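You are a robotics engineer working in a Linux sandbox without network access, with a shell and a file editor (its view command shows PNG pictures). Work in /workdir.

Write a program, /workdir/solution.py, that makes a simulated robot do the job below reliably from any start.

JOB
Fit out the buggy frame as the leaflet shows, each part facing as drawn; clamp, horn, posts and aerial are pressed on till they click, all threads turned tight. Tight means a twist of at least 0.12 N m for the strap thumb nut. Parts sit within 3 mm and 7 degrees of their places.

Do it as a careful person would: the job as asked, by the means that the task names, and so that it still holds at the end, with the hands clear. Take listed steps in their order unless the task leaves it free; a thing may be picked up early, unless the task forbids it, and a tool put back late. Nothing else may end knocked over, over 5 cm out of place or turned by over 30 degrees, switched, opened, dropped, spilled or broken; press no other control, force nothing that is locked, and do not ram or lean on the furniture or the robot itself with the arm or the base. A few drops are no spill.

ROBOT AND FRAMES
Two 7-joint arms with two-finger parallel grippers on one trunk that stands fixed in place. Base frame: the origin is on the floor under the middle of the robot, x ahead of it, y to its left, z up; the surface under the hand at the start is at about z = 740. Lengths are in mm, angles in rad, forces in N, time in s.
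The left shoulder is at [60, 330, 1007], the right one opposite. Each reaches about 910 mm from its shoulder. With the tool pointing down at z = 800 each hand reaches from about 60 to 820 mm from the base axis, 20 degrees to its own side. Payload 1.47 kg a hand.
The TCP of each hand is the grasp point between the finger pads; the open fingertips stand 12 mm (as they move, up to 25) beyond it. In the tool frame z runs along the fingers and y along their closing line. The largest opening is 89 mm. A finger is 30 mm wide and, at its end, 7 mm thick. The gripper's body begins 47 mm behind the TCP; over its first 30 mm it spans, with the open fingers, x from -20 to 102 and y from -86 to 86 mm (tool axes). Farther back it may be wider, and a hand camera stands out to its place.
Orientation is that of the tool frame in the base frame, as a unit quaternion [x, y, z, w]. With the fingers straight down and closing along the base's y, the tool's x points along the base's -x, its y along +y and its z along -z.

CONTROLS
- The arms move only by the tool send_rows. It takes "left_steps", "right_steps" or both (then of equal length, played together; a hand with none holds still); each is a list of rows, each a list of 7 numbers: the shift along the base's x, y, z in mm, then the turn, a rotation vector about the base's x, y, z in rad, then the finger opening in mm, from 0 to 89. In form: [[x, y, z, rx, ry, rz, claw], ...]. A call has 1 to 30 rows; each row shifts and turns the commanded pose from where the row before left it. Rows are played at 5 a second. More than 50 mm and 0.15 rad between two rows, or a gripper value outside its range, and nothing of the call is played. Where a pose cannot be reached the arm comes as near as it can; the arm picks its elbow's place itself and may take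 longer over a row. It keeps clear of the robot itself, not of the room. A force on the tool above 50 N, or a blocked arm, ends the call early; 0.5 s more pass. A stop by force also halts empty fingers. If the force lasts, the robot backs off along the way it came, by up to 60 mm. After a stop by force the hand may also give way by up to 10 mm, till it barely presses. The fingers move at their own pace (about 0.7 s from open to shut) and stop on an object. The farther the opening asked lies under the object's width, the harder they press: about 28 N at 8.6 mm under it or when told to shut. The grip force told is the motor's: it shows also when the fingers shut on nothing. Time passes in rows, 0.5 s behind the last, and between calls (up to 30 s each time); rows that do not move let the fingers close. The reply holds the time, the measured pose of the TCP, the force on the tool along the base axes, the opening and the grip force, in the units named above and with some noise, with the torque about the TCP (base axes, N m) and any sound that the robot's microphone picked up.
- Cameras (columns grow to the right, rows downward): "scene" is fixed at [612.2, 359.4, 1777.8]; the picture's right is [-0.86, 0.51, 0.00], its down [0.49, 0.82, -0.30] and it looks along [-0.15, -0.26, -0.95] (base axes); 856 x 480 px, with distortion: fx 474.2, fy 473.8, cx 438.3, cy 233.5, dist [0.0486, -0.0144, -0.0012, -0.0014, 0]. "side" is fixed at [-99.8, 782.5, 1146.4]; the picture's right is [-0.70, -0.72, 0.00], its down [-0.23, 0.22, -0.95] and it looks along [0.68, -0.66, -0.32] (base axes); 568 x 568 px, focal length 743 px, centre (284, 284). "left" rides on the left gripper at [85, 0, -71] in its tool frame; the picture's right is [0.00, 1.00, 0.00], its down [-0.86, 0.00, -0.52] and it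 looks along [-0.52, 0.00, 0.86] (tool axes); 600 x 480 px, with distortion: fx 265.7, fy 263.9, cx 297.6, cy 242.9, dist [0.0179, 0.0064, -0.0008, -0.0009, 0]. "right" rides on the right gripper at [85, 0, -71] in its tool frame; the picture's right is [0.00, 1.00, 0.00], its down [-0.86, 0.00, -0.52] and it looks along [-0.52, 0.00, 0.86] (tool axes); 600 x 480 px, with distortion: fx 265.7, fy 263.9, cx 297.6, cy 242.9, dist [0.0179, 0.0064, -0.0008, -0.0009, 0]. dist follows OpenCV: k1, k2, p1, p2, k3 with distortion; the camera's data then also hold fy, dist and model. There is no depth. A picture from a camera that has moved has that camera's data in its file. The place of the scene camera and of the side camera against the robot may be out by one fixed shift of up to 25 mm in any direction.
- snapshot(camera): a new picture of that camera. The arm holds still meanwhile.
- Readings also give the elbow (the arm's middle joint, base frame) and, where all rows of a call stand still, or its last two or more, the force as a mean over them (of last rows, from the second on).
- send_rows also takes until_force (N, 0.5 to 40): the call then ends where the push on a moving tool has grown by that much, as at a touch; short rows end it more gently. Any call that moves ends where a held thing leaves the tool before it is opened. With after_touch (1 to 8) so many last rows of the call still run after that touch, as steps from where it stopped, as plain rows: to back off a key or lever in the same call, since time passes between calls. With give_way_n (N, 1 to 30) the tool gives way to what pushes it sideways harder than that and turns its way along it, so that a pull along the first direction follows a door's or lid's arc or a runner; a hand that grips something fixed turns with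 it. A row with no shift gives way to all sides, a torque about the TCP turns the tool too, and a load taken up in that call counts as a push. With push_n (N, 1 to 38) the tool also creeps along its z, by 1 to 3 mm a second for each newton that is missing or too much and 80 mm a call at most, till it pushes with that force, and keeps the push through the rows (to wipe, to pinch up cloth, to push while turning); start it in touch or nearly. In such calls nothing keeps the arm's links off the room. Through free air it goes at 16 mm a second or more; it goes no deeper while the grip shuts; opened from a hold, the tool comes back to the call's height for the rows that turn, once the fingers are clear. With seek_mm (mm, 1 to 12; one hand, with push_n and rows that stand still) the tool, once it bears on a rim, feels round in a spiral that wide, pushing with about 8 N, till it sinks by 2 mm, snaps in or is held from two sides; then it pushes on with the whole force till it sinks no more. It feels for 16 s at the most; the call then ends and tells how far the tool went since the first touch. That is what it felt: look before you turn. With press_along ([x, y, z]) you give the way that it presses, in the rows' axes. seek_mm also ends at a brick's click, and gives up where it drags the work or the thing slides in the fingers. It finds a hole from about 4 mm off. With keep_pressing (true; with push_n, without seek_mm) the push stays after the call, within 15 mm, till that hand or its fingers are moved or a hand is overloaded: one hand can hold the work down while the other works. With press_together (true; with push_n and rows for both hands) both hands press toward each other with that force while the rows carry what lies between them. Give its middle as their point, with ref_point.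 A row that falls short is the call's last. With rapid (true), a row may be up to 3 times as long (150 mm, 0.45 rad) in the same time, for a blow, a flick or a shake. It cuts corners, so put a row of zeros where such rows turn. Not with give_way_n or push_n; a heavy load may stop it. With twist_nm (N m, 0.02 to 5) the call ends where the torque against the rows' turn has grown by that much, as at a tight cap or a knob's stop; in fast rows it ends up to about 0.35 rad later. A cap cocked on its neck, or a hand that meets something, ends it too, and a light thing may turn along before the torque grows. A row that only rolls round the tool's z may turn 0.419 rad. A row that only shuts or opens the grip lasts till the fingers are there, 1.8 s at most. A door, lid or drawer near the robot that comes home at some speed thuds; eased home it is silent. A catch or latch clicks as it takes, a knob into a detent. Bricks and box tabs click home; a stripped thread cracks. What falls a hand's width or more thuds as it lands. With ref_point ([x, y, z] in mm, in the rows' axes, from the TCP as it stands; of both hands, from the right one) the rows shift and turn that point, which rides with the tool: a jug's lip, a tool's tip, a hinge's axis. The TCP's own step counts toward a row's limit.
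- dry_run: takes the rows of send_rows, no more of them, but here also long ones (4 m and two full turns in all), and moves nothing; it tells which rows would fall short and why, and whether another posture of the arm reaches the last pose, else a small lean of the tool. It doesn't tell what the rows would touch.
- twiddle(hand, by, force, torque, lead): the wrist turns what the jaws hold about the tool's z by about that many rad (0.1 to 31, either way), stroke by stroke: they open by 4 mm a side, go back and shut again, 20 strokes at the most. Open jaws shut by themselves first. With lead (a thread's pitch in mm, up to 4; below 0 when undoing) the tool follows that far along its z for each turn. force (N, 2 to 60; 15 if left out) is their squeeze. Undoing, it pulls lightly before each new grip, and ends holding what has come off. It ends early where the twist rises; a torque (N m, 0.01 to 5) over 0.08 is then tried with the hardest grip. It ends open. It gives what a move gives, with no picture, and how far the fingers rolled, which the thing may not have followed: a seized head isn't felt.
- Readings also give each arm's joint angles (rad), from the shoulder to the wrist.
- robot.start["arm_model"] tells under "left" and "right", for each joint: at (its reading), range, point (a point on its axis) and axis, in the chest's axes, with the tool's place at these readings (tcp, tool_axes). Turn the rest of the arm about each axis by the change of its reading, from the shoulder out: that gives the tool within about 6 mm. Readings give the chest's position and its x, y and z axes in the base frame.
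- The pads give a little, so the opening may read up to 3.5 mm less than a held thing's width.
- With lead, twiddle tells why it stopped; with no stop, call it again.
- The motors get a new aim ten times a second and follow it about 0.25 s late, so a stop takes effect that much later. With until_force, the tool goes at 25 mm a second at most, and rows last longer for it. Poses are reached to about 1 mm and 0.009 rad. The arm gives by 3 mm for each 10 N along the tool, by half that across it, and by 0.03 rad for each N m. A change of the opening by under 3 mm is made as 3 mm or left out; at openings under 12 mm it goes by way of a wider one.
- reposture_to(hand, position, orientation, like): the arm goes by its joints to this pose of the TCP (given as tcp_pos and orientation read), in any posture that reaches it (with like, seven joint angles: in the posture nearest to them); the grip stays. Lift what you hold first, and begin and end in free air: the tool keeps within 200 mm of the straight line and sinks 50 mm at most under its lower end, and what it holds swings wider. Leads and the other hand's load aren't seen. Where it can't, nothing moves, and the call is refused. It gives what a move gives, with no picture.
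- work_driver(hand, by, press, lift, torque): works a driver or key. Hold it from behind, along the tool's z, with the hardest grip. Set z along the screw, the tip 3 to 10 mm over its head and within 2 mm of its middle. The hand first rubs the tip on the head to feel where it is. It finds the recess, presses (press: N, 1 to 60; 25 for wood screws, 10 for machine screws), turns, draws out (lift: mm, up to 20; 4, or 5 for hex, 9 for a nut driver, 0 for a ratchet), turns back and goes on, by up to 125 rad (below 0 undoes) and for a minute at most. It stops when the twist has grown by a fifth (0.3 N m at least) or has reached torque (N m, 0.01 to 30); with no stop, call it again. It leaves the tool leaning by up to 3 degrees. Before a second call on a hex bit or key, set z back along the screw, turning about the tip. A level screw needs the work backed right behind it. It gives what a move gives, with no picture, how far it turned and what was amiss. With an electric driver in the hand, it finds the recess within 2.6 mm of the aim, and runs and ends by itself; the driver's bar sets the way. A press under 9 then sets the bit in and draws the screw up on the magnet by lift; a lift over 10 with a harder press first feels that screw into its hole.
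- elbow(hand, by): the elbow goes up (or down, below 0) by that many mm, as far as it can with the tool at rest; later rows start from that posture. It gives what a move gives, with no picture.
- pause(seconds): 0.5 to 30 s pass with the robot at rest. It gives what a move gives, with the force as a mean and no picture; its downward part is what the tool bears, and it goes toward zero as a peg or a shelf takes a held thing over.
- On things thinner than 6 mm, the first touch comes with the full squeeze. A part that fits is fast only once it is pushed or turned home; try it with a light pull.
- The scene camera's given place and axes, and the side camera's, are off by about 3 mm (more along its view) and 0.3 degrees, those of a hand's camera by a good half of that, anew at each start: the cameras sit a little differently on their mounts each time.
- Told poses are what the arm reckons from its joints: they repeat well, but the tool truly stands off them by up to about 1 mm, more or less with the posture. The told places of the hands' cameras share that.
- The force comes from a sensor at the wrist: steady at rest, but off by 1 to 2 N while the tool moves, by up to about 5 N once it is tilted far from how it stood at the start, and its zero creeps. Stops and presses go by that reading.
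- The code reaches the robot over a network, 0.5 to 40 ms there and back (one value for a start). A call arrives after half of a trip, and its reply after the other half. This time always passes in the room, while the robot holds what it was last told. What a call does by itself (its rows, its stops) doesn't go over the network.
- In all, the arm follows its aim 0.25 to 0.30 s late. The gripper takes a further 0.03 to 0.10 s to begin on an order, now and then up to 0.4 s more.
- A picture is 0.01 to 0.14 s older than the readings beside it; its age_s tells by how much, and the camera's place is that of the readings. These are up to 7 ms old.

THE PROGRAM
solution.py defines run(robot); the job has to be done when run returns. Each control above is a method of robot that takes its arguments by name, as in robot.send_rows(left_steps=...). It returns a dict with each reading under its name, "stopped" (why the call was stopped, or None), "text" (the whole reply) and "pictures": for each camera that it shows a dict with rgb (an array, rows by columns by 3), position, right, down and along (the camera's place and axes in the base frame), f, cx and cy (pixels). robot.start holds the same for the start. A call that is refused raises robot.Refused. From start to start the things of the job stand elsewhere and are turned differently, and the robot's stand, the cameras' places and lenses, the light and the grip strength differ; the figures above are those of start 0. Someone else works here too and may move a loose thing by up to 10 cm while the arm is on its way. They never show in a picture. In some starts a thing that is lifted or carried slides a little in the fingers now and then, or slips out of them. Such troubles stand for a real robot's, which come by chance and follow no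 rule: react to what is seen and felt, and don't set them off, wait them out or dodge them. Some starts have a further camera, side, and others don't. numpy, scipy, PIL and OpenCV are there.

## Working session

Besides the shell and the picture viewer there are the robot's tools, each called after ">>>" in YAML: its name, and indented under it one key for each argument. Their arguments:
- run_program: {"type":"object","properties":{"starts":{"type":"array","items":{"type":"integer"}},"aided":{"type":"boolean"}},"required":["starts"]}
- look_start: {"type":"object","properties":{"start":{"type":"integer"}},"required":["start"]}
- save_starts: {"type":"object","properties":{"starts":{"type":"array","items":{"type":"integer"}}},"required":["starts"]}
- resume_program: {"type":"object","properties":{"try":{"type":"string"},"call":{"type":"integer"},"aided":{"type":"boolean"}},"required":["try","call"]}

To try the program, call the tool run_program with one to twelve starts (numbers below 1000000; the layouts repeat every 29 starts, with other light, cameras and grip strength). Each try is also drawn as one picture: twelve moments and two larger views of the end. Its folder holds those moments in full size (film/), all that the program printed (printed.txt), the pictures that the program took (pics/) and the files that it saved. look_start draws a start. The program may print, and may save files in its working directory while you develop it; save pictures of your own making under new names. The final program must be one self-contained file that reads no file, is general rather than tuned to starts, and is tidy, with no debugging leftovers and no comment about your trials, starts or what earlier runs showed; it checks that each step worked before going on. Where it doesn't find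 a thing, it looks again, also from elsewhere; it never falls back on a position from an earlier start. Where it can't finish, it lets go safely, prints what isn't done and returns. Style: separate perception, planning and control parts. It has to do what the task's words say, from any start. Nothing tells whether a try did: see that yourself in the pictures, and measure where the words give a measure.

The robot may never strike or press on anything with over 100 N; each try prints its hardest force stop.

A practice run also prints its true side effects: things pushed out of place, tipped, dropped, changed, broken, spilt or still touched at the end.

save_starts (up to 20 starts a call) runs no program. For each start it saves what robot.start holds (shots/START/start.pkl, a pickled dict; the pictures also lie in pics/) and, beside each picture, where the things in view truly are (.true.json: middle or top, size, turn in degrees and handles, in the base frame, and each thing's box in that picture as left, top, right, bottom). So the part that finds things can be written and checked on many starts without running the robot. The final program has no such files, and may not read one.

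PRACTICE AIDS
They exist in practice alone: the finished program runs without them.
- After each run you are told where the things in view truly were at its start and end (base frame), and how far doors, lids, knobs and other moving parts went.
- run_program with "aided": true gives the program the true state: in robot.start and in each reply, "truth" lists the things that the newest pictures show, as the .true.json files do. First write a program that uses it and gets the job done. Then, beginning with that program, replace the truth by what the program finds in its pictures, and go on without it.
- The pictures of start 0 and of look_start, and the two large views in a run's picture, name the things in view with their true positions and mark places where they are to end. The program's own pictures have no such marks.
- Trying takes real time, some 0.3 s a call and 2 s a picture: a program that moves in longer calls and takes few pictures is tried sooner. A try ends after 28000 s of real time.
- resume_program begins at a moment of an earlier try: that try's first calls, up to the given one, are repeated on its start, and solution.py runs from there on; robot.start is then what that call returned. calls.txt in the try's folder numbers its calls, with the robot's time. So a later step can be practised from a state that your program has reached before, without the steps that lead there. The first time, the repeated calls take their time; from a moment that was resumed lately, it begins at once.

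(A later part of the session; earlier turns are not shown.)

```bash
cd /workdir; cat dev/src/d_search.py
```

```text
@dataclass(eq=False)
class Thing:
    name: str
    place: np.ndarray = None
    score: float = 0.0
    seated: bool = False

    @property
    def kind(self):
        return KINDS[self.name]

    @property
    def body(self):
        return self.kind.shape, self.place

    @property
    def middle(self):
        return carry(self.place, self.kind.shape.middle)


def likeness(shape, places, view, span=0.0):
    """Of poses with one middle, slid level by up to span, the one most like the view in colour.

    Gives that likeness, from 0 to 1, and the pose.
    """
    middle = carry(places[0], shape.middle)
    sight, distance = unit(middle - view.eye), np.linalg.norm(middle - view.eye)
    first = unit(np.cross(view.place[:3, 1], sight))
    pitch = max(shape.grain, 0.7 * distance / view.focal[0])
    inner = int(shape.radius / np.sqrt(max(1 - (shape.radius / distance) ** 2, 0.4)) / pitch) + 4
    slide = int(span / pitch)
    ticks = np.arange(-inner - slide, inner + slide + 1) * pitch
    grid = middle + ticks[None, :, None] * first + ticks[:, None, None] * np.cross(sight, first)
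    core = grid[slide:len(grid) - slide, slide:len(grid) - slide]
    rays = unit(core - view.eye).reshape(-1, 3)
    seen = view.read(view.open, grid)
    matches = {colour: seen * view.read(view.match(COLOUR_NAMES[colour]), grid) + (1 - seen) * 0.4
               for colour in set(shape.colours)}
    best = -1.0, places[0]
    for place in places:
        _, colours, bodies = cast([(shape, place)], view.eye, rays)
        colours = np.where(bodies == 0, colours, -1).reshape(core.shape[:2])
        scores, total = 0, 1e-9
        for colour, match in matches.items():
            patch = np.uint8(colours == colour)
            if patch.any():
                ring = cv2.dilate(patch, np.ones((3, 3)), iterations=3) * (colours < 0)
                weight = np.sqrt(patch.sum())
                template = patch / patch.sum() - 0.7 * ring / max(ring.sum(), 1)
                scores += weight * cv2.matchTemplate(match, np.float32(template), cv2.TM_CCORR)
                total += weight
        scores = np.atleast_2d(scores / total)
        row, column = np.unravel_index(scores.argmax(), scores.shape)
        if scores.max() > best[0]:
            ray = grid[inner + row, inner + column] - view.eye
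            best = scores.max(), shifted(place, view.eye + ray * (middle[2] - view.eye[2]) / ray[2] - middle)
    return best


def best_views(points, views, most):
    """The views that show the points best: whole, near and from above."""
    merits = []
    for view in views:
        sight = points.mean(0) - view.eye
        shown = view.read(view.open, points[None]).mean() * (sight @ view.place[:3, 2] > 0)
        merits.append((shown > 0.4) * shown ** 3 * -sight[2] / (sight @ sight))
    return [views[i] for i in np.argsort(merits)[::-1][:most] if merits[i] > 0]


def few_points(shape, place, count=40):
    return carry(place, shape.skin[::len(shape.skin) // count + 1])


LYING = (3, 3, 0.2, 0.002, 0.002, 0.08)
LEANING = (3, 3, 4, 0.2, 0.2, 0.1)


def judged(thing, views, others, freedom):
    """The thing fitted to the views together, with a score from 0 to 1 for its outline and colours."""
    shape = thing.kind.shape
    fit = fit_pose(shape, thing.place, views, freedom, [view.gripper + others for view in views],
                   slack=0.7 * (len(views) > 1))
    colours = np.mean([likeness(shape, [fit.place], view)[0] for view in views])
    return Thing(thing.name, fit.place, np.sqrt(fit.share * max(colours, 0)))


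class Chart:
    """A grid of square cells over the table."""

    def __init__(self, cell):
        self.cell, self.corner = cell, np.array([120.0, -760.0])
        self.size = int(900 / cell), int(1380 / cell)
        self.centres = self.corner + cell * (np.dstack(np.indices(self.size)) + 0.5)

    def index(self, points):
        cells = ((points[..., :2] - self.corner) / self.cell).astype(int)
        return np.clip(cells[..., 0], 0, self.size[0] - 1), np.clip(cells[..., 1], 0, self.size[1] - 1)

    def at_level(self, level):
        return np.dstack([self.centres, np.broadcast_to(level, self.size)])

    def grown(self, image, by):
        width = 2 * int(round(by / self.cell)) + 1
        return cv2.dilate(image, cv2.getStructuringElement(cv2.MORPH_ELLIPSE, (width, width)))

    def blurred(self, image, by):
        return cv2.GaussianBlur(image, (0, 0), by / self.cell)

    def heights(self, bodies, level):
        """The height of the highest body over each cell."""
        heights = np.full(self.size, level, np.float32)
        solids = [carry(place, np.vstack([s.bottom, s.top])) for shape, place in bodies for s in shape.solids]
        for corners in sorted(solids, key=lambda corners: corners[:, 2].max()):
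            cells = np.rint(16 * ((corners[:, :2] - self.corner) / self.cell - 0.5)).astype(np.int32)
            cv2.fillConvexPoly(heights, cv2.convexHull(cells[:, ::-1].copy()), corners[:, 2].max(), shift=4)
        return heights

    def shrunk(self, image, by):
        return image.max() - self.grown(image.max() - image, by)

    def patches(self, image, area):
        """The connected patches of an image that are larger than area."""
        _, labels, stats, _ = cv2.connectedComponentsWithStats(image, connectivity=4)
        return image * (stats[labels, cv2.CC_STAT_AREA] * self.cell ** 2 > area)

    def around(self, point, radius):
        return np.float32(np.linalg.norm(self.centres - point[:2], axis=-1) < radius)


ROUGH, FINE = Chart(4.0), Chart(1.0)
CLUTTER = 45  # the height taken for things that are not known


def search(name, rests, views, region, levels, known, most):
    """Things of a kind that the views show in a region of the rough chart, the likeliest first.

    levels holds the height that a thing would rest at over each cell, known the other bodies.
    """
    kind, guesses = KINDS[name], []
    shape = kind.shape
    alike = GREYS if kind.key in GREYS else [kind.key]
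    unknown = [view.open * (1 - view.covered(known, 1, alike)) for view in views]
    evidences = {}
    for down in rests:
        lying = kind.resting(down, 0, 0, 0, 0)
        keyed = carry(lying, shape.skin[shape.skin_colours == COLOUR_NAMES.index(kind.key)])
        height = 5 * round(np.median(keyed[:, 2]) / 5)
        if height not in evidences:
            grid = ROUGH.at_level(levels + height)
            evidences[height] = region * (
                sum(view.read(view.match(kind.key) * mask, grid) for view, mask in zip(views, unknown))
                / np.maximum(sum(view.read(view.open, grid) for view in views), 1))
        reach = np.linalg.norm(carry(lying, shape.corners)[:, :2], axis=1).max()
        spread = max(0.8 * np.sqrt(keyed[:, :2].var(0).sum()), 5)
        bumps = ROUGH.blurred(evidences[height], spread) - ROUGH.blurred(evidences[height], 2 * spread)
        peaks = np.argwhere((bumps == ROUGH.grown(bumps, 8)) & (bumps > max(0.02, 0.15 * bumps.max())))
        period = 2 * np.pi
        if abs(unit(down)[2]) > 0.999:
            period /= kind.turns if kind.turns < ROUND else np.inf
        yaws = np.linspace(0, period, int(period * reach / (3 * shape.grain)) + 1, endpoint=False)
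        for cell in sorted(map(tuple, peaks), key=lambda cell: -bumps[cell])[:most]:
            places = [kind.resting(down, *ROUGH.centres[cell], levels[cell], yaw) for yaw in yaws]
            span = 0.4 * reach + np.hypot(*keyed.mean(0)[:2]) + 8
            for view in best_views(few_points(shape, places[0]), views, 2):
                score, place = likeness(shape, places, view, span)
                guesses.append(Thing(name, place, score))
    guesses.sort(key=lambda thing: -thing.score)
    found = []
    for guess in guesses[:6]:
        near = best_views(few_points(shape, guess.place), views, 3)
        if near and guess.score > max(0.25, 0.6 * guesses[0].score):
            fits = sorted((judged(guess, [view], known, LYING) for view in near), key=lambda thing: -thing.score)
            found.append(Thing(name, fits[0].place, np.mean([thing.score for thing in fits[:2]])))
    return sorted(found, key=lambda thing: -thing.score)


def overlap(a, b):
    """The share of the smaller of two things that lies in or at the other, as seen from above."""
    a, b = sorted((a, b), key=lambda thing: thing.kind.shape.radius)
    hull = cv2.convexHull(np.float32(carry(b.place, b.kind.shape.corners)[:, :2]))
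    return np.mean([cv2.pointPolygonTest(hull, (x, y), False) > 0 for x, y, _ in few_points(*a.body)])


class Scene:
    """What is known of the table and of the things on it."""

    def __init__(self, views, level):
        self.level, self.things, self.leaflets = level, [], []
        self.unknown = np.full(ROUGH.size, level, np.float32)
        self.bare = self.bare_table(views)
        self.top = cv2.fillConvexPoly(np.zeros_like(self.bare), cv2.convexHull(cv2.findNonZero(self.bare)), 1)

    def bodies(self, *without):
        return [thing.body for thing in self.things if thing not in without]

    def named(self, *names):
        return [thing for thing in self.things if thing.name in names]

    def seat(self, step):
        """Where a step's part has to end; the horn goes where the servo really sits."""
        if step.name == "horn":
            servo = self.named("servo")[0].place
            return pose(carry(servo, SPLINE), self.named("frame")[0].place[:3, :3])
        return self.named("frame")[0].place @ step.seat

    def shown(self, views, images):
        """The cells where images of the views mostly say yes."""
        grid = ROUGH.at_level(self.level)
        seen = sum(view.read(view.open, grid) for view in views)
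        return np.uint8(sum(view.read(view.open * image, grid) for view, image in zip(views, images))
                        > 0.4 * np.maximum(seen, 1))

    def bare_table(self, views):
        """The cells where the views show the table, or where known things hide it."""
        bare = self.shown(views, [np.maximum(view.match("table") - view.match("white"),
                                             view.covered(self.bodies() + self.leaflets, 3)) for view in views])
        return ROUGH.patches(cv2.morphologyEx(bare, cv2.MORPH_OPEN, np.ones((3, 3))), 1e5)

    def find(self, wanted, views, region, least, usual=True):
        """Adds those of the wanted things (names, repeated as often as they occur) that the views show."""
        wanted, known = list(wanted), self.bodies()
        bases = self.named("rack", "cradle") if usual else self.things
        levels = ROUGH.heights([thing.body for thing in bases], self.level)
        found = [thing for name in dict.fromkeys(wanted) for thing in search(
            name, KINDS[name].rests[:KINDS[name].usual if usual else None], views, region, levels, known, 8)]
        added = []
        for thing in sorted(found, key=lambda thing: -thing.score):
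            rivals = added + [other for other in self.things if other.kind.key == thing.kind.key]
            if thing.name in wanted and thing.score > least and all(overlap(thing, other) < 0.3 for other in rivals):
                wanted.remove(thing.name)
                added.append(thing)
        self.things += added
        explained = ROUGH.grown(ROUGH.heights([thing.body for thing in added], 0), 20) > 0
        self.unknown[explained & (self.unknown <= self.level + CLUTTER)] = self.level
        return added

    def take_stock(self, views):
        """Finds the frame, the stands and then the parts: first where they are usually laid out."""
        for name in ("frame", "rack", "cradle"):
            self.find([name], views, self.top, 0.45)
        self.find_leaflets(views)
        self.map_table(views)
        racked = ROUGH.heights([thing.body for thing in self.named("rack")], 0) > 0
        self.find([name for name in self.missing() if name in RACKED], views, racked, 0.45)
        for frame in self.named("frame"):
            near = self.usable * ROUGH.around(frame.middle, 460)
            near *= np.abs(ROUGH.centres[..., 1] - frame.middle[1]) < 380
            for region, least in ((near, 0.6), (self.usable, 0.65), (near, 0.5)):
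                self.find(self.missing(), views, region, least)
        self.map_table(views)

    def missing(self):
        names = [step.name for step in STEPS]
        for thing in self.named(*names):
            names.remove(thing.name)
        return names

    def find_leaflets(self, views):
        """Finds the leaflets' stands, each by a straight stretch of the near edge of all that is paper."""
        paper = self.shown(views, [view.match("white") * (1 - view.covered(self.bodies(), 3)) for view in views])
        paper = ROUGH.grown(ROUGH.shrunk(ROUGH.grown(paper * ROUGH.shrunk(self.top, 20), 12), 20), 8)
        paper = ROUGH.patches(paper, 22000)
        columns = np.flatnonzero(paper.any(0))
        front = ROUGH.at_level(self.level)[paper.argmax(0)[columns], columns]
        while len(front):
            lines = []
            for yaw in np.radians(np.arange(-30, 30, 0.5)):
                depth, along, _ = (front @ turn(Z * yaw)).T
                near = depth[np.maximum(6 - np.abs(depth - depth[:, None]), 0).sum(1).argmax()]
                on = np.flatnonzero(np.abs(depth - near) < 6)
                on = max(np.split(on, np.flatnonzero(np.diff(along[on]) > 60) + 1), key=len)
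                lines.append(((6 - np.abs(depth[on] - near)).sum(), yaw, near, on, along[on]))
            _, yaw, near, on, along = max(lines, key=lambda line: line[0])
            if len(on) * ROUGH.cell < 120:
                break
            self.leaflets.append((leaflet_shape(along.min() - 4, along.max() + 4),
                                  pose(self.level * Z, turn(Z * yaw)) @ pose((near - 4) * X)))
            front = np.delete(front, np.s_[on[0]:on[-1] + 1], 0)

    def map_table(self, views):
        """Marks where things may lie, and guesses the height of all that is not known."""
        self.bare = self.bare_table(views)
        self.usable = ROUGH.grown(ROUGH.shrunk(ROUGH.grown(self.bare, 44), 44), 16)
        self.unknown = np.float32(self.level + CLUTTER * (1 - self.bare) * ROUGH.shrunk(self.top, 20))
        for shape, place in self.leaflets:
            depth, along, _ = carry(inverse(place), ROUGH.at_level(self.level)).transpose(2, 0, 1)
            under = (depth > 0) & (along > shape.lows[0, 1]) & (along < shape.highs[0, 1])
            self.unknown[under] = self.level + np.minimum(10 + LEAFLET_SLOPE * depth[under], LEAFLET_HEIGHT)
            self.usable[under] = 0

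    def unsettled(self, thing):
        """Whether a thing is at the edge of another, so that it may lean."""
        under = ROUGH.heights([other.body for other in self.things if other is not thing
                               and other.kind.shape.radius > thing.kind.shape.radius], self.level)
        skin = carry(thing.place, thing.kind.shape.skin)
        gaps = skin[:, 2] - under[ROUGH.index(skin)]
        return gaps.min() < -2 or gaps[skin[:, 2] < skin[:, 2].min() + 3].max() > 5

    def refit(self, thing, views):
        """Brings a loose thing's pose up to date from close views, its lean too if there are several."""
        others = self.bodies(thing)
        best = lying = judged(thing, views, others, LYING)
        tilts = [np.zeros(3)] * (len(views) > 1)
        if tilts and thing.kind.shape.radius < 25:
            tilts += [angle * turn(Z * way * np.pi / 3) @ X for angle in (0.35, 0.8) for way in range(6)]
        for tilt in tilts:
            leaning = Thing(thing.name, turned(thing.place, tilt, thing.middle))
            for _ in range(2):
                leaning = judged(leaning, views, others, LEANING)
            lowest = carry(leaning.place, thing.kind.shape.corners)[:, 2].min()
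            if leaning.score > max(best.score, lying.score + 0.04) and lowest > self.level - 1.5:
                best = leaning
        if best.score > 0.38:
            thing.place, thing.score = best.place, best.score
        return best.score > 0.38

    def review(self, view, centre, *without):
        """Follows the loose things round a point that have moved, and forgets those that are gone."""
        for thing in self.named("rack", "cradle", *(step.name for step in STEPS)):
            if thing.seated or thing in without or np.linalg.norm(thing.middle - centre) > 160:
                continue
            nearer = [other.body for other in self.things if other is not thing and other.middle[2] > thing.middle[2] - 3]
            if view.read(view.open * (1 - view.covered(nearer, 0)), few_points(*thing.body)[None]).mean() > 0.75:
                if likeness(thing.kind.shape, [thing.place], view, 8)[0] < 0.2:
                    note("    review:", thing.name, "has moved")  # DEV
                    self.things.remove(thing)
                    self.find([thing.name], [view], ROUGH.around(thing.middle, 130), 0.55)

    def move_frame(self, place):
        """Moves the frame to a pose, and all that is seated on it."""
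        change = place @ inverse(self.named("frame")[0].place)
        for thing in self.things:
            if thing.seated or thing.name == "frame":
                thing.place = change @ thing.place
```

```bash
cd /workdir; cat dev/src/e_planning.py
```

```text
# ======================================================================================
# Planning
# ======================================================================================

DOWN = np.diag([-1.0, 1.0, -1.0])


def tool_pose(position, yaw, lean=(0, 0, 0)):
    """A pose of the tool: turned by yaw from straight down, then leant by a rotation vector."""
    return pose(position, turn(lean) @ turn(Z * yaw) @ DOWN)


def lean_and_yaw(tool):
    across = np.cross(-Z, tool[:3, 2])
    lean = unit(across) * np.arccos(np.clip(-tool[2, 2], -1, 1))
    return lean, yaw_of(turn(-lean) @ tool[:3, :3] @ DOWN)


class Arm:
    """The kinematics of one arm, in the postures that keep its elbow up."""

    def __init__(self, start, side):
        model = start["arm_model"][side]
        chest = pose(start["chest position"], np.array(start["chest axes"]).T)
        self.at = np.array(model["at"])
        self.low, self.high = (np.array(model["range"]) + [0.12, -0.12]).T
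        self.points = carry(chest, model["point"])
        self.axes = unit(np.array(model["axis"]) @ chest[:3, :3].T)
        self.tool = chest @ pose(model["tcp"], np.array(model["tool_axes"]).T)
        self.shoulder = self.points[0]
        self.sense = np.sign(self.axes[0, 2])

    def forward(self, angles):
        """For many postures the tool's pose, and a point on each joint's axis and that axis."""
        moved = np.tile(np.eye(4), (len(angles), 1, 1))
        points, axes = [], []
        for point, axis, by in zip(self.points, self.axes, (angles - self.at).T):
            points.append(moved[:, :3, :3] @ point + moved[:, :3, 3])
            axes.append(moved[:, :3, :3] @ axis)
            step = np.tile(np.eye(4), (len(angles), 1, 1))
            step[:, :3, :3] = turn(np.outer(by, axis))
            step[:, :3, 3] = point - step[:, :3, :3] @ point
            moved = moved @ step
        return moved @ self.tool, np.stack(points, 1), np.stack(axes, 1)

    def bearing(self, tools):
        """The direction from the shoulder to the wrist."""
        wrist = tools[..., :3, 3] - 250 * tools[..., :3, 2] - self.shoulder
        return np.arctan2(wrist[..., 1], wrist[..., 0])

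    def solve(self, tools, span=638):
        """For many poses of the tool: the joint angles, and if they serve."""
        angles = np.tile([0, 0.1, 0, 1.7, 0, 1.2, 0], (len(tools), 1)).astype(float)
        angles[:, 0] = self.sense * self.bearing(tools)
        facing = np.arctan2(tools[:, 0, 1], -tools[:, 1, 1])
        angles[:, 6] = angles[:, 0] - self.sense * facing
        free = [0, 1, 3, 4, 5, 6]
        for _ in range(16):
            reached, points, axes = self.forward(angles)
            miss = np.hstack([tools[:, :3, 3] - reached[:, :3, 3],
                              300 * rotvec_of(tools[:, :3, :3] @ reached[:, :3, :3].transpose(0, 2, 1))])
            rates = np.dstack([np.cross(axes, reached[:, None, :3, 3] - points), 300 * axes])[:, free]
            step = np.linalg.solve(rates @ rates.transpose(0, 2, 1) + 100 * np.eye(6),
                                   rates @ miss[..., None])[..., 0]
            angles[:, free] += step / np.maximum(np.abs(step).max(1, keepdims=True) / 0.5, 1)
        angles[:, 6] = wrapped(angles[:, 6])
        good = ((np.abs(miss).max(1) < 0.5) & np.all((angles > self.low) & (angles < self.high), 1)
                & (angles[:, 3] < 2.9) & (angles[:, 5] > 0.3) & (np.abs(angles[:, 4]) < 2.0)
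                & (np.linalg.norm(points[:, 5] - self.shoulder, axis=1) < span))
        return angles, good

    def winding(self, start, angles, goal, goal_angles):
        """The change of yaw from start to goal that keeps the last joint within its range."""
        rough = (self.sense * (angles[6] - goal_angles[6])
                 + wrapped(self.bearing(goal) - self.bearing(start)))
        return rough + wrapped(lean_and_yaw(goal)[1] - lean_and_yaw(start)[1] - rough)


def between(start, goal, winding=None, step=40.0):
    """Poses of the tool, one for each row, that lead evenly from start to goal."""
    (lean, yaw), (last_lean, last_yaw) = lean_and_yaw(start), lean_and_yaw(goal)
    winding = wrapped(last_yaw - yaw) if winding is None else winding
    shift, tilt = goal[:3, 3] - start[:3, 3], last_lean - lean
    swing = np.hypot(winding, np.linalg.norm(tilt)) + 0.5 * np.linalg.norm(tilt)
    count = int(np.ceil(max(np.linalg.norm(shift) / step, swing / 0.14) - 1e-4))
    return [tool_pose(start[:3, 3] + k * shift, yaw + k * winding, lean + k * tilt)
            for k in np.arange(1, count + 1) / max(count, 1)]


PLAY = 12    # how much wider than a thing the fingers come to it
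RELEASE = 4  # and leave it


def pinch_grips(shape, point, line, width, ways, cost):
    """The grips at one pinch with the fingers pointing these ways: (tool's pose, width, how poor it is)."""
    skin = shape.skin[::len(shape.skin) // 400 + 1]
    for along, side in itertools.product(ways, (1, -1)):
        axes = np.array([np.cross(side * line, along), side * line, along]).T
        local = (skin - point) @ axes
        wide = local[np.abs(local[:, 1]) > width / 2 + 0.8]
        for depth, offset in itertools.product((4.5, 6, 7.5, 11), (0, 6, -6, 9, -9, 11, -11)):
            tcp = np.array([offset, 0, depth - fingertip(width)])
            if np.any((np.abs(wide[:, 0] - offset) < 17.5) & (wide[:, 2] < depth + 1.5)):
                continue
            behind = local[local[:, 2] < tcp[2] - 40] - tcp
            if min(part.distance(behind, 6).min(initial=6) for part in (PALM, CASING)) >= 6:
                shallow = max(8 - min(depth - 1.8, 14.4 - abs(offset)), 0)
                yield pose(point + axes @ tcp, axes), width, cost + 0.5 * shallow + 0.05 * abs(offset) - 0.02 * depth


@functools.cache
def square_grips(name):
    """The grips, in a thing's axes, whose pads lie square on it."""
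    kind, grips = KINDS[name], []
    for number, (point, line, width) in enumerate(kind.pinches):
        line = unit(line)
        ways = turn(np.outer(np.radians(np.arange(0, 360, 10)), line)) @ (-Z if abs(line[2]) < 0.9 else X)
        grips += pinch_grips(kind.shape, point, line, width, ways, number)
    return grips


def skew_grips(thing):
    """Grips that close level but askew on a thing as it lies: good for fetching it, not for seating it."""
    kind, up, grips = thing.kind, thing.place[2, :3], []
    for point, square, _ in kind.pinches:
        if abs(unit(square) @ up) > 0.3:
            continue
        skews = np.arange(-90, 90, 7.5) if kind.turns == ROUND and abs(up[2]) > 0.9 else np.arange(-45, 46, 7.5)
        for skew in np.radians(skews):
            across = turn(up * skew) @ unit(np.cross(up, square))
            line, offsets = np.cross(across, up), kind.shape.skin - point
            extent = offsets[np.abs(offsets @ across) < 20] @ line
            ways = turn(np.outer(np.radians(np.arange(-60, 61, 5)), line)) @ -up
            grips += pinch_grips(kind.shape, point + line * (extent.max() + extent.min()) / 2, line,
                                 np.ptp(extent), ways, 3 * abs(skew))
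    return [grip for grip in grips if grip[1] < 80]


def spread(solids, spacing):
    """Points on the faces and edges of solids, about so far apart."""
    shape = Shape(solids, spacing / 4)
    points = np.vstack([shape.edge_points, shape.skin])
    points = points[np.argsort(np.linalg.norm(wrapped(points, spacing), axis=1))]
    return np.vstack([shape.corners, points[np.unique(np.round(points / spacing), axis=0, return_index=True)[1]]])


class Terrain:
    """The heights of all that the gripper has to keep clear of."""

    FINGERS = np.vstack([FINGER.corners, FINGER.edge_points[::3]])
    LINKS = spread(LINK.solids, 12)
    BODY = spread(PALM.solids + CASING.solids + [peg("white", 0, 0, -290, -185, 55, sides=12)], 12)

    def __init__(self, scene, *without):
        unknown = cv2.resize(scene.unknown, FINE.size[::-1], interpolation=cv2.INTER_NEAREST)
        self.heights = np.maximum(FINE.heights(scene.bodies(*without), scene.level), unknown)
        self.near, self.middling, self.wide = (cv2.dilate(self.heights, np.ones((size, size), np.uint8))
                                               for size in (3, 7, 17))

    @staticmethod
    def over(heights, tools, points):
        """For each pose of the tool, how high its lowest point is over the heights."""
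        points = points @ tools[:, :3, :3].transpose(0, 2, 1) + tools[:, None, :3, 3]
        return (points[..., 2] - heights[FINE.index(points)]).min(1)

    def clearances(self, tools, openings, for_fingers, for_body):
        """How far the fingers, and the rest of the gripper, are over the heights given for them."""
        openings = np.broadcast_to(openings, len(tools))
        tips = np.c_[0 * openings, openings / 2, fingertip(openings)][:, None]
        fingers, links = (np.hstack([points + tips, (points + tips) * (1, -1, 1)])
                          for points in (self.FINGERS, self.LINKS))
        return (self.over(for_fingers, tools, fingers),
                np.minimum(self.over(for_body, tools, links), self.over(for_body, tools, self.BODY)))

    def gaps(self, tools, opening):
        """How far the whole gripper is over all that is near it."""
        return np.minimum(*self.clearances(tools, opening, self.wide, self.wide))

    def admits(self, tools, widths, play, tight=False):
        """Whether the gripper can close at these poses, and come there with its fingers opened by play."""
        heights, spare = ((self.heights, self.middling), 0.3) if tight else ((self.near, self.wide), 1.0)
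        good = np.ones(len(tools), bool)
        for back, wider in ((0, 0), (0, play), (12, play), (30, play), (60, play)):
            some = np.flatnonzero(good)
            fingers, body = self.clearances(tools[some] @ pose(-back * Z), np.minimum(widths[some] + wider, 89),
                                            *heights)
            good[some] = (fingers > 0.8 * spare) & (body > 5 * spare)
        return good

    def room(self, tool, width):
        """By how much the fingers can open round a thing at this pose; 0 if they hardly can."""
        return next((play for play in (PLAY, 8, 6, RELEASE)
                     if self.admits(tool[None], np.array([width]), play, tight=True)), 0)


@dataclass
class Leg:
    """One pick and put: by which hand, with which grip, and from and to which poses of the thing."""
    side: str
    grip: np.ndarray
    width: float
    source: np.ndarray
    target: np.ndarray
    cost: float
    square: bool
    last: bool = True


class Stances:
    """For one arm and each grip, the best of some poses of a thing; closely checked only on demand."""

    def __init__(self, planner, side, places, play, extra=0.0, stiff=3):
        self.arm, self.places, self.play = planner.arms[side], np.array(places), play
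        self.terrain, self.grips, self.widths = planner.terrain, planner.grips, planner.widths
        tools = self.places[:, None] @ planner.grips
        tilt = np.arccos(np.clip(-tools[..., 2, 2], -1, 1))
        roll = np.abs(tools[..., 2, 1])
        span = np.linalg.norm(tools[..., :3, 3] - 250 * tools[..., :3, 2] - self.arm.shoulder, axis=-1)
        lowest = (tools[..., 2, 3] + fingertip(planner.widths) * tools[..., 2, 2] - 13.5 * np.abs(tools[..., 2, 0])
                  - planner.widths / 2 * roll)
        good = ((tilt < 1.25) & (tools[..., 2, 0] > -0.7) & (span < 730) & (span > 170)
                & (lowest > planner.scene.level))
        self.costs = np.where(good, stiff * (tilt + 2 * roll) + np.maximum(span - 640, 0) / 60
                              + np.maximum(300 - span, 0) / 40 + np.reshape(extra, (-1, 1)), np.inf)
        self.sure = np.zeros(self.costs.shape, bool)
        for failed in planner.shunned:
            off = np.abs(tools - failed)
            self.costs += 3 * ((off[..., :3, 3].max(-1) < 30) & (off[..., :3, :3].max((-1, -2)) < 0.25))

    def prefer(self, tool, extra):
        """Makes those poses cheaper that are turned like the tool."""
        self.costs += extra + 0.25 * (3 - np.einsum("pij,gjk,ik->pg", self.places[:, :3, :3],
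                                                    self.grips[:, :3, :3], tool[:3, :3], optimize=True))

    def check(self, grips):
        """Tries the cheapest poses for these grips against the terrain and the arm's reach."""
        doubtful = np.where(self.sure[:, grips], np.inf, self.costs[:, grips])
        doubtful[np.argsort(np.argsort(doubtful, 0), 0) >= 4] = np.inf
        at, by = np.nonzero(doubtful < np.where(self.sure[:, grips], self.costs[:, grips], np.inf).min(0))
        by = grips[by]
        tools = self.places[at] @ self.grips[by]
        good = self.terrain.admits(tools, self.widths[by], min(self.play, 6), tight=True)
        for poses in (tools, tools + pose(40 * Z) - np.eye(4)):
            if good.any():
                good[good] = self.arm.solve(poses[good])[1]
        self.sure[at, by] = True
        self.costs[at[~good], by[~good]] = np.inf
        self.costs[at[good], by[good]] += 4 * ~self.terrain.admits(tools[good], self.widths[by[good]], self.play)


class Planner:
    """Chooses hands, grips and resting places that take a thing to its seat."""

    def __init__(self, hands, scene, thing, step, shunned=(), square=True):
        """shunned are poses of the tool that went wrong before; square tells which grips to use."""
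        self.scene, self.thing, self.step, self.shunned, self.square = scene, thing, step, shunned, square
        self.holder = next((hand for hand in hands.values() if hand.thing is thing), None)
        self.arms = {side: hand.arm for side, hand in hands.items() if self.holder in (None, hand)}
        self.terrain = Terrain(scene, thing)
        if self.holder:
            grips = [(inverse(self.holder.hold), self.holder.width, 0.0)]
        else:
            grips = square_grips(thing.name) if square else skew_grips(thing) or square_grips(thing.name)
        self.grips, self.widths, self.costs = map(np.array, zip(*grips))
        sources = thing.kind.variants(thing.place) if square and not self.holder else [thing.place]
        self.picks = self.stances(sources, PLAY)
        for side, picks in self.picks.items():
            picks.prefer(hands[side].tool, 1.0 * hands[side].parked)
            if self.holder:
                picks.costs[:], picks.sure[:] = 0, True

    def stances(self, *details):
        return {side: Stances(self, side, *details) for side in self.arms}

    def seats(self):
        """The stances at the seat; a nut has to be held on the tool's axis to be turned."""
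        seats = self.stances(self.thing.kind.variants(self.scene.seat(self.step)), RELEASE, 0, 5)
        if self.step.fastening == "thread":
            off_axis = np.linalg.norm(self.grips[:, :2, 3] + 15 * self.grips[:, :2, 2], axis=1)
            for stances in seats.values():
                stances.costs[:, (self.grips[:, 2, 2] > -0.997) | (off_axis > 2)] = np.inf
        return seats

    def leg(self, picks, puts):
        """The cheapest leg from one of the picks to one of the puts."""
        while True:
            totals = {side: self.costs + picks[side].costs.min(0) + puts[side].costs.min(0) for side in self.arms}
            side = min(totals, key=lambda side: totals[side].min())
            order = np.argsort(totals[side])[:min(40, np.isfinite(totals[side]).sum())]
            if not len(order):
                return None
            ends = picks[side], puts[side]
            chosen = [end.costs[:, order[0]].argmin() for end in ends]
            doubtful = [end for end, at in zip(ends, chosen) if not end.sure[at, order[0]]]
            if not doubtful:
                source, target = (end.places[at] for end, at in zip(ends, chosen))
                return Leg(side, self.grips[order[0]], self.widths[order[0]], source, target,
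                           totals[side][order[0]], self.square)
            doubtful[0].check(order)

    def spots(self):
        """Some free places on the table, the handiest first."""
        scene = self.scene
        free = scene.bare * ROUGH.shrunk(scene.top, 12) * (scene.unknown <= scene.level)
        free[ROUGH.heights(scene.bodies(self.thing), scene.level) > scene.level] = 0
        room = cv2.distanceTransform(free, cv2.DIST_L2, 5) * ROUGH.cell - max(self.thing.kind.shape.radius, 22)
        handy = np.array([420.0, 0.7 * scene.seat(self.step)[1, 3] + 0.3 * self.thing.middle[1]])
        costs = np.where(room > 8, np.linalg.norm(ROUGH.centres - handy, axis=-1) + 10 * np.maximum(30 - room, 0),
                         np.inf)
        for _ in range(5):
            if np.isfinite(costs.min()):
                spot = ROUGH.centres[np.unravel_index(costs.argmin(), costs.shape)]
                costs[ROUGH.around(spot, 70) > 0] = np.inf
                yield spot

    def relay(self):
        """A leg to a place on the table from which the seat is easier to reach."""
        kind, level, fallback = self.thing.kind, self.scene.level, None
        yaws = np.arange(12) * np.pi / 6
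        for down in sorted(kind.rests, key=lambda down: unit(down) @ self.step.seat[2, :3]):
            stands = kind.stands if np.array_equal(down, -Z) and kind.stands else [(down, 0, 0)]
            for spot in self.spots():
                puts = self.stances([kind.resting(tipped, *spot, level + drop, yaw)
                                     for yaw in yaws for tipped, drop, _ in stands],
                                    RELEASE, [cost for _ in yaws for _, _, cost in stands])
                while leg := self.leg(self.picks, puts):
                    leg.last, fallback = False, fallback or leg
                    if self.holder:
                        return leg
                    number = np.abs(puts[leg.side].places - leg.target).sum((1, 2)).argmin() // len(stands)
                    rested = kind.resting(down, *spot, level, yaws[number])
                    if onward := self.leg(self.stances(kind.variants(rested), PLAY), self.seats):
                        leg.cost += onward.cost
                        return leg
                    for put in puts.values():
                        put.costs[number * len(stands):(number + 1) * len(stands)] = np.inf
        if fallback:
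            fallback.cost = np.inf
        return fallback

    def fetch(self):
        """A leg that brings the thing to a handy place on the table, with the same side down."""
        kind = self.thing.kind
        down = min(kind.rests, key=lambda down: unit(down) @ self.thing.place[2, :3])
        for spot in self.spots():
            puts = [kind.resting(down, *spot, self.scene.level, yaw) for yaw in np.arange(8) * np.pi / 4]
            if leg := self.leg(self.picks, self.stances(puts, RELEASE)):
                leg.last = False
                return leg
        return None

    def plan(self):
        """The next leg: straight to the seat, unless that is awkward and a stop on the way makes it easy."""
        if not self.square:
            return self.fetch()
        direct = self.leg(self.picks, self.seats)
        if direct and (direct.cost < 13 or self.holder):
            return direct
        relay = self.relay()
        return direct if direct and (not relay or direct.cost < relay.cost + 2) else relay


def vantage(hands, terrain, point, distance, earlier):
    """The handiest side and pose of the tool to see a point from, other than from earlier places."""
    best = np.inf, None, None
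    for hand in hands:
        outward = unit(np.cross(point - hand.arm.shoulder, Z))
        tools = np.array([tool_pose(point, yaw, lean * outward) for yaw in np.arange(12) * np.pi / 6
                          for lean in (0, 0.3, 0.6)])
        eyes = point - distance * tools[:, :3, :3] @ unit((-0.35, 0, 1))
        tools[:, :3, 3] = eyes - tools[:, :3, :3] @ hand.camera.mount[:3, 3]
        sights = point + np.linspace(0.3, 1, 12)[:, None, None] * (eyes - point)
        angles, good = hand.arm.solve(tools)
        good &= terrain.gaps(tools, 89) > 20
        good &= np.all(sights[..., 2] > terrain.heights[FINE.index(sights)], 0)
        costs = np.abs(angles - hand.angles).max(1) + hand.parked + 6 * (1 + tools[:, 2, 2])
        for eye in earlier:
            costs += 12 * np.maximum(0.6 - np.linalg.norm(unit(eyes - point) - unit(eye - point), axis=1), 0)
        costs[~good] = np.inf
        best = min(best, (costs.min(), hand, tools[costs.argmin()]), key=lambda choice: choice[0])
    return best[1:]


def rows_along(corners):
    """Poses of the tool, one for each row, through corners given as (pose, change of yaw to it)."""
    return [tool for (start, _), (goal, winding) in zip(corners, corners[1:])
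            for tool in between(start, goal, winding)]


def way(arm, start, angles, goal, opening, load, terrain):
    """Poses of the tool from start to goal over the things, and round the leaflets if need be."""
    winding = arm.winding(start, angles, goal, arm.solve(goal[None])[0][0])
    (lean, yaw), (last_lean, _) = lean_and_yaw(start), lean_and_yaw(goal)
    best = np.inf, None
    for rise, pull, slant in itertools.product((0, 25, 50, 80, 120, 170, 230), (0, 70, 150, 250), (0, 1)):
        cruise = min(start[2, 3], goal[2, 3]) + rise
        ends = [np.r_[tool[:2, 3], max(tool[2, 3], cruise)] for tool in (start, goal)]
        inner = [end + unit((arm.shoulder - end) * (1, 0.3, 0)) * min(pull, max(end[0] - 380, 0)) for end in ends]
        corners = [(start, 0)] + [(tool_pose(place, yaw, lean), 0) for place in (ends[0], inner[0])[slant:]]
        corners += [(tool_pose(place, yaw + winding, last_lean), by)
                    for place, by in ((inner[1], winding), (ends[1], 0))[:2 - slant]] + [(goal, 0)]
        tools = rows_along(corners)
        if len(tools) + slant >= best[0] or (slant and not pull):
            continue
        halves = np.array([goal] + [half for a, b in zip([start] + tools, tools) for half in between(a, b, step=14)])
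        gaps = terrain.gaps(halves, opening)
        if load is not None:
            gaps = np.minimum(gaps, terrain.over(terrain.wide, halves, load))
        aside = np.minimum(*(np.linalg.norm(halves[:, :2, 3] - tool[:2, 3], axis=1)
                             + 100 * np.abs(halves[:, :3, :3] - tool[:3, :3]).max((1, 2)) for tool in (start, goal)))
        cost = len(tools) + slant + 5 * np.where(aside > 2, np.minimum(18, 4 + aside / 2) - gaps, 0).max(initial=0)
        if cost < best[0]:
            cost += 50 * (~arm.solve(np.array(tools + [goal]), 646)[1]).sum()
            best = min(best, (cost, tools), key=lambda pair: pair[0])
    return best[1]
```

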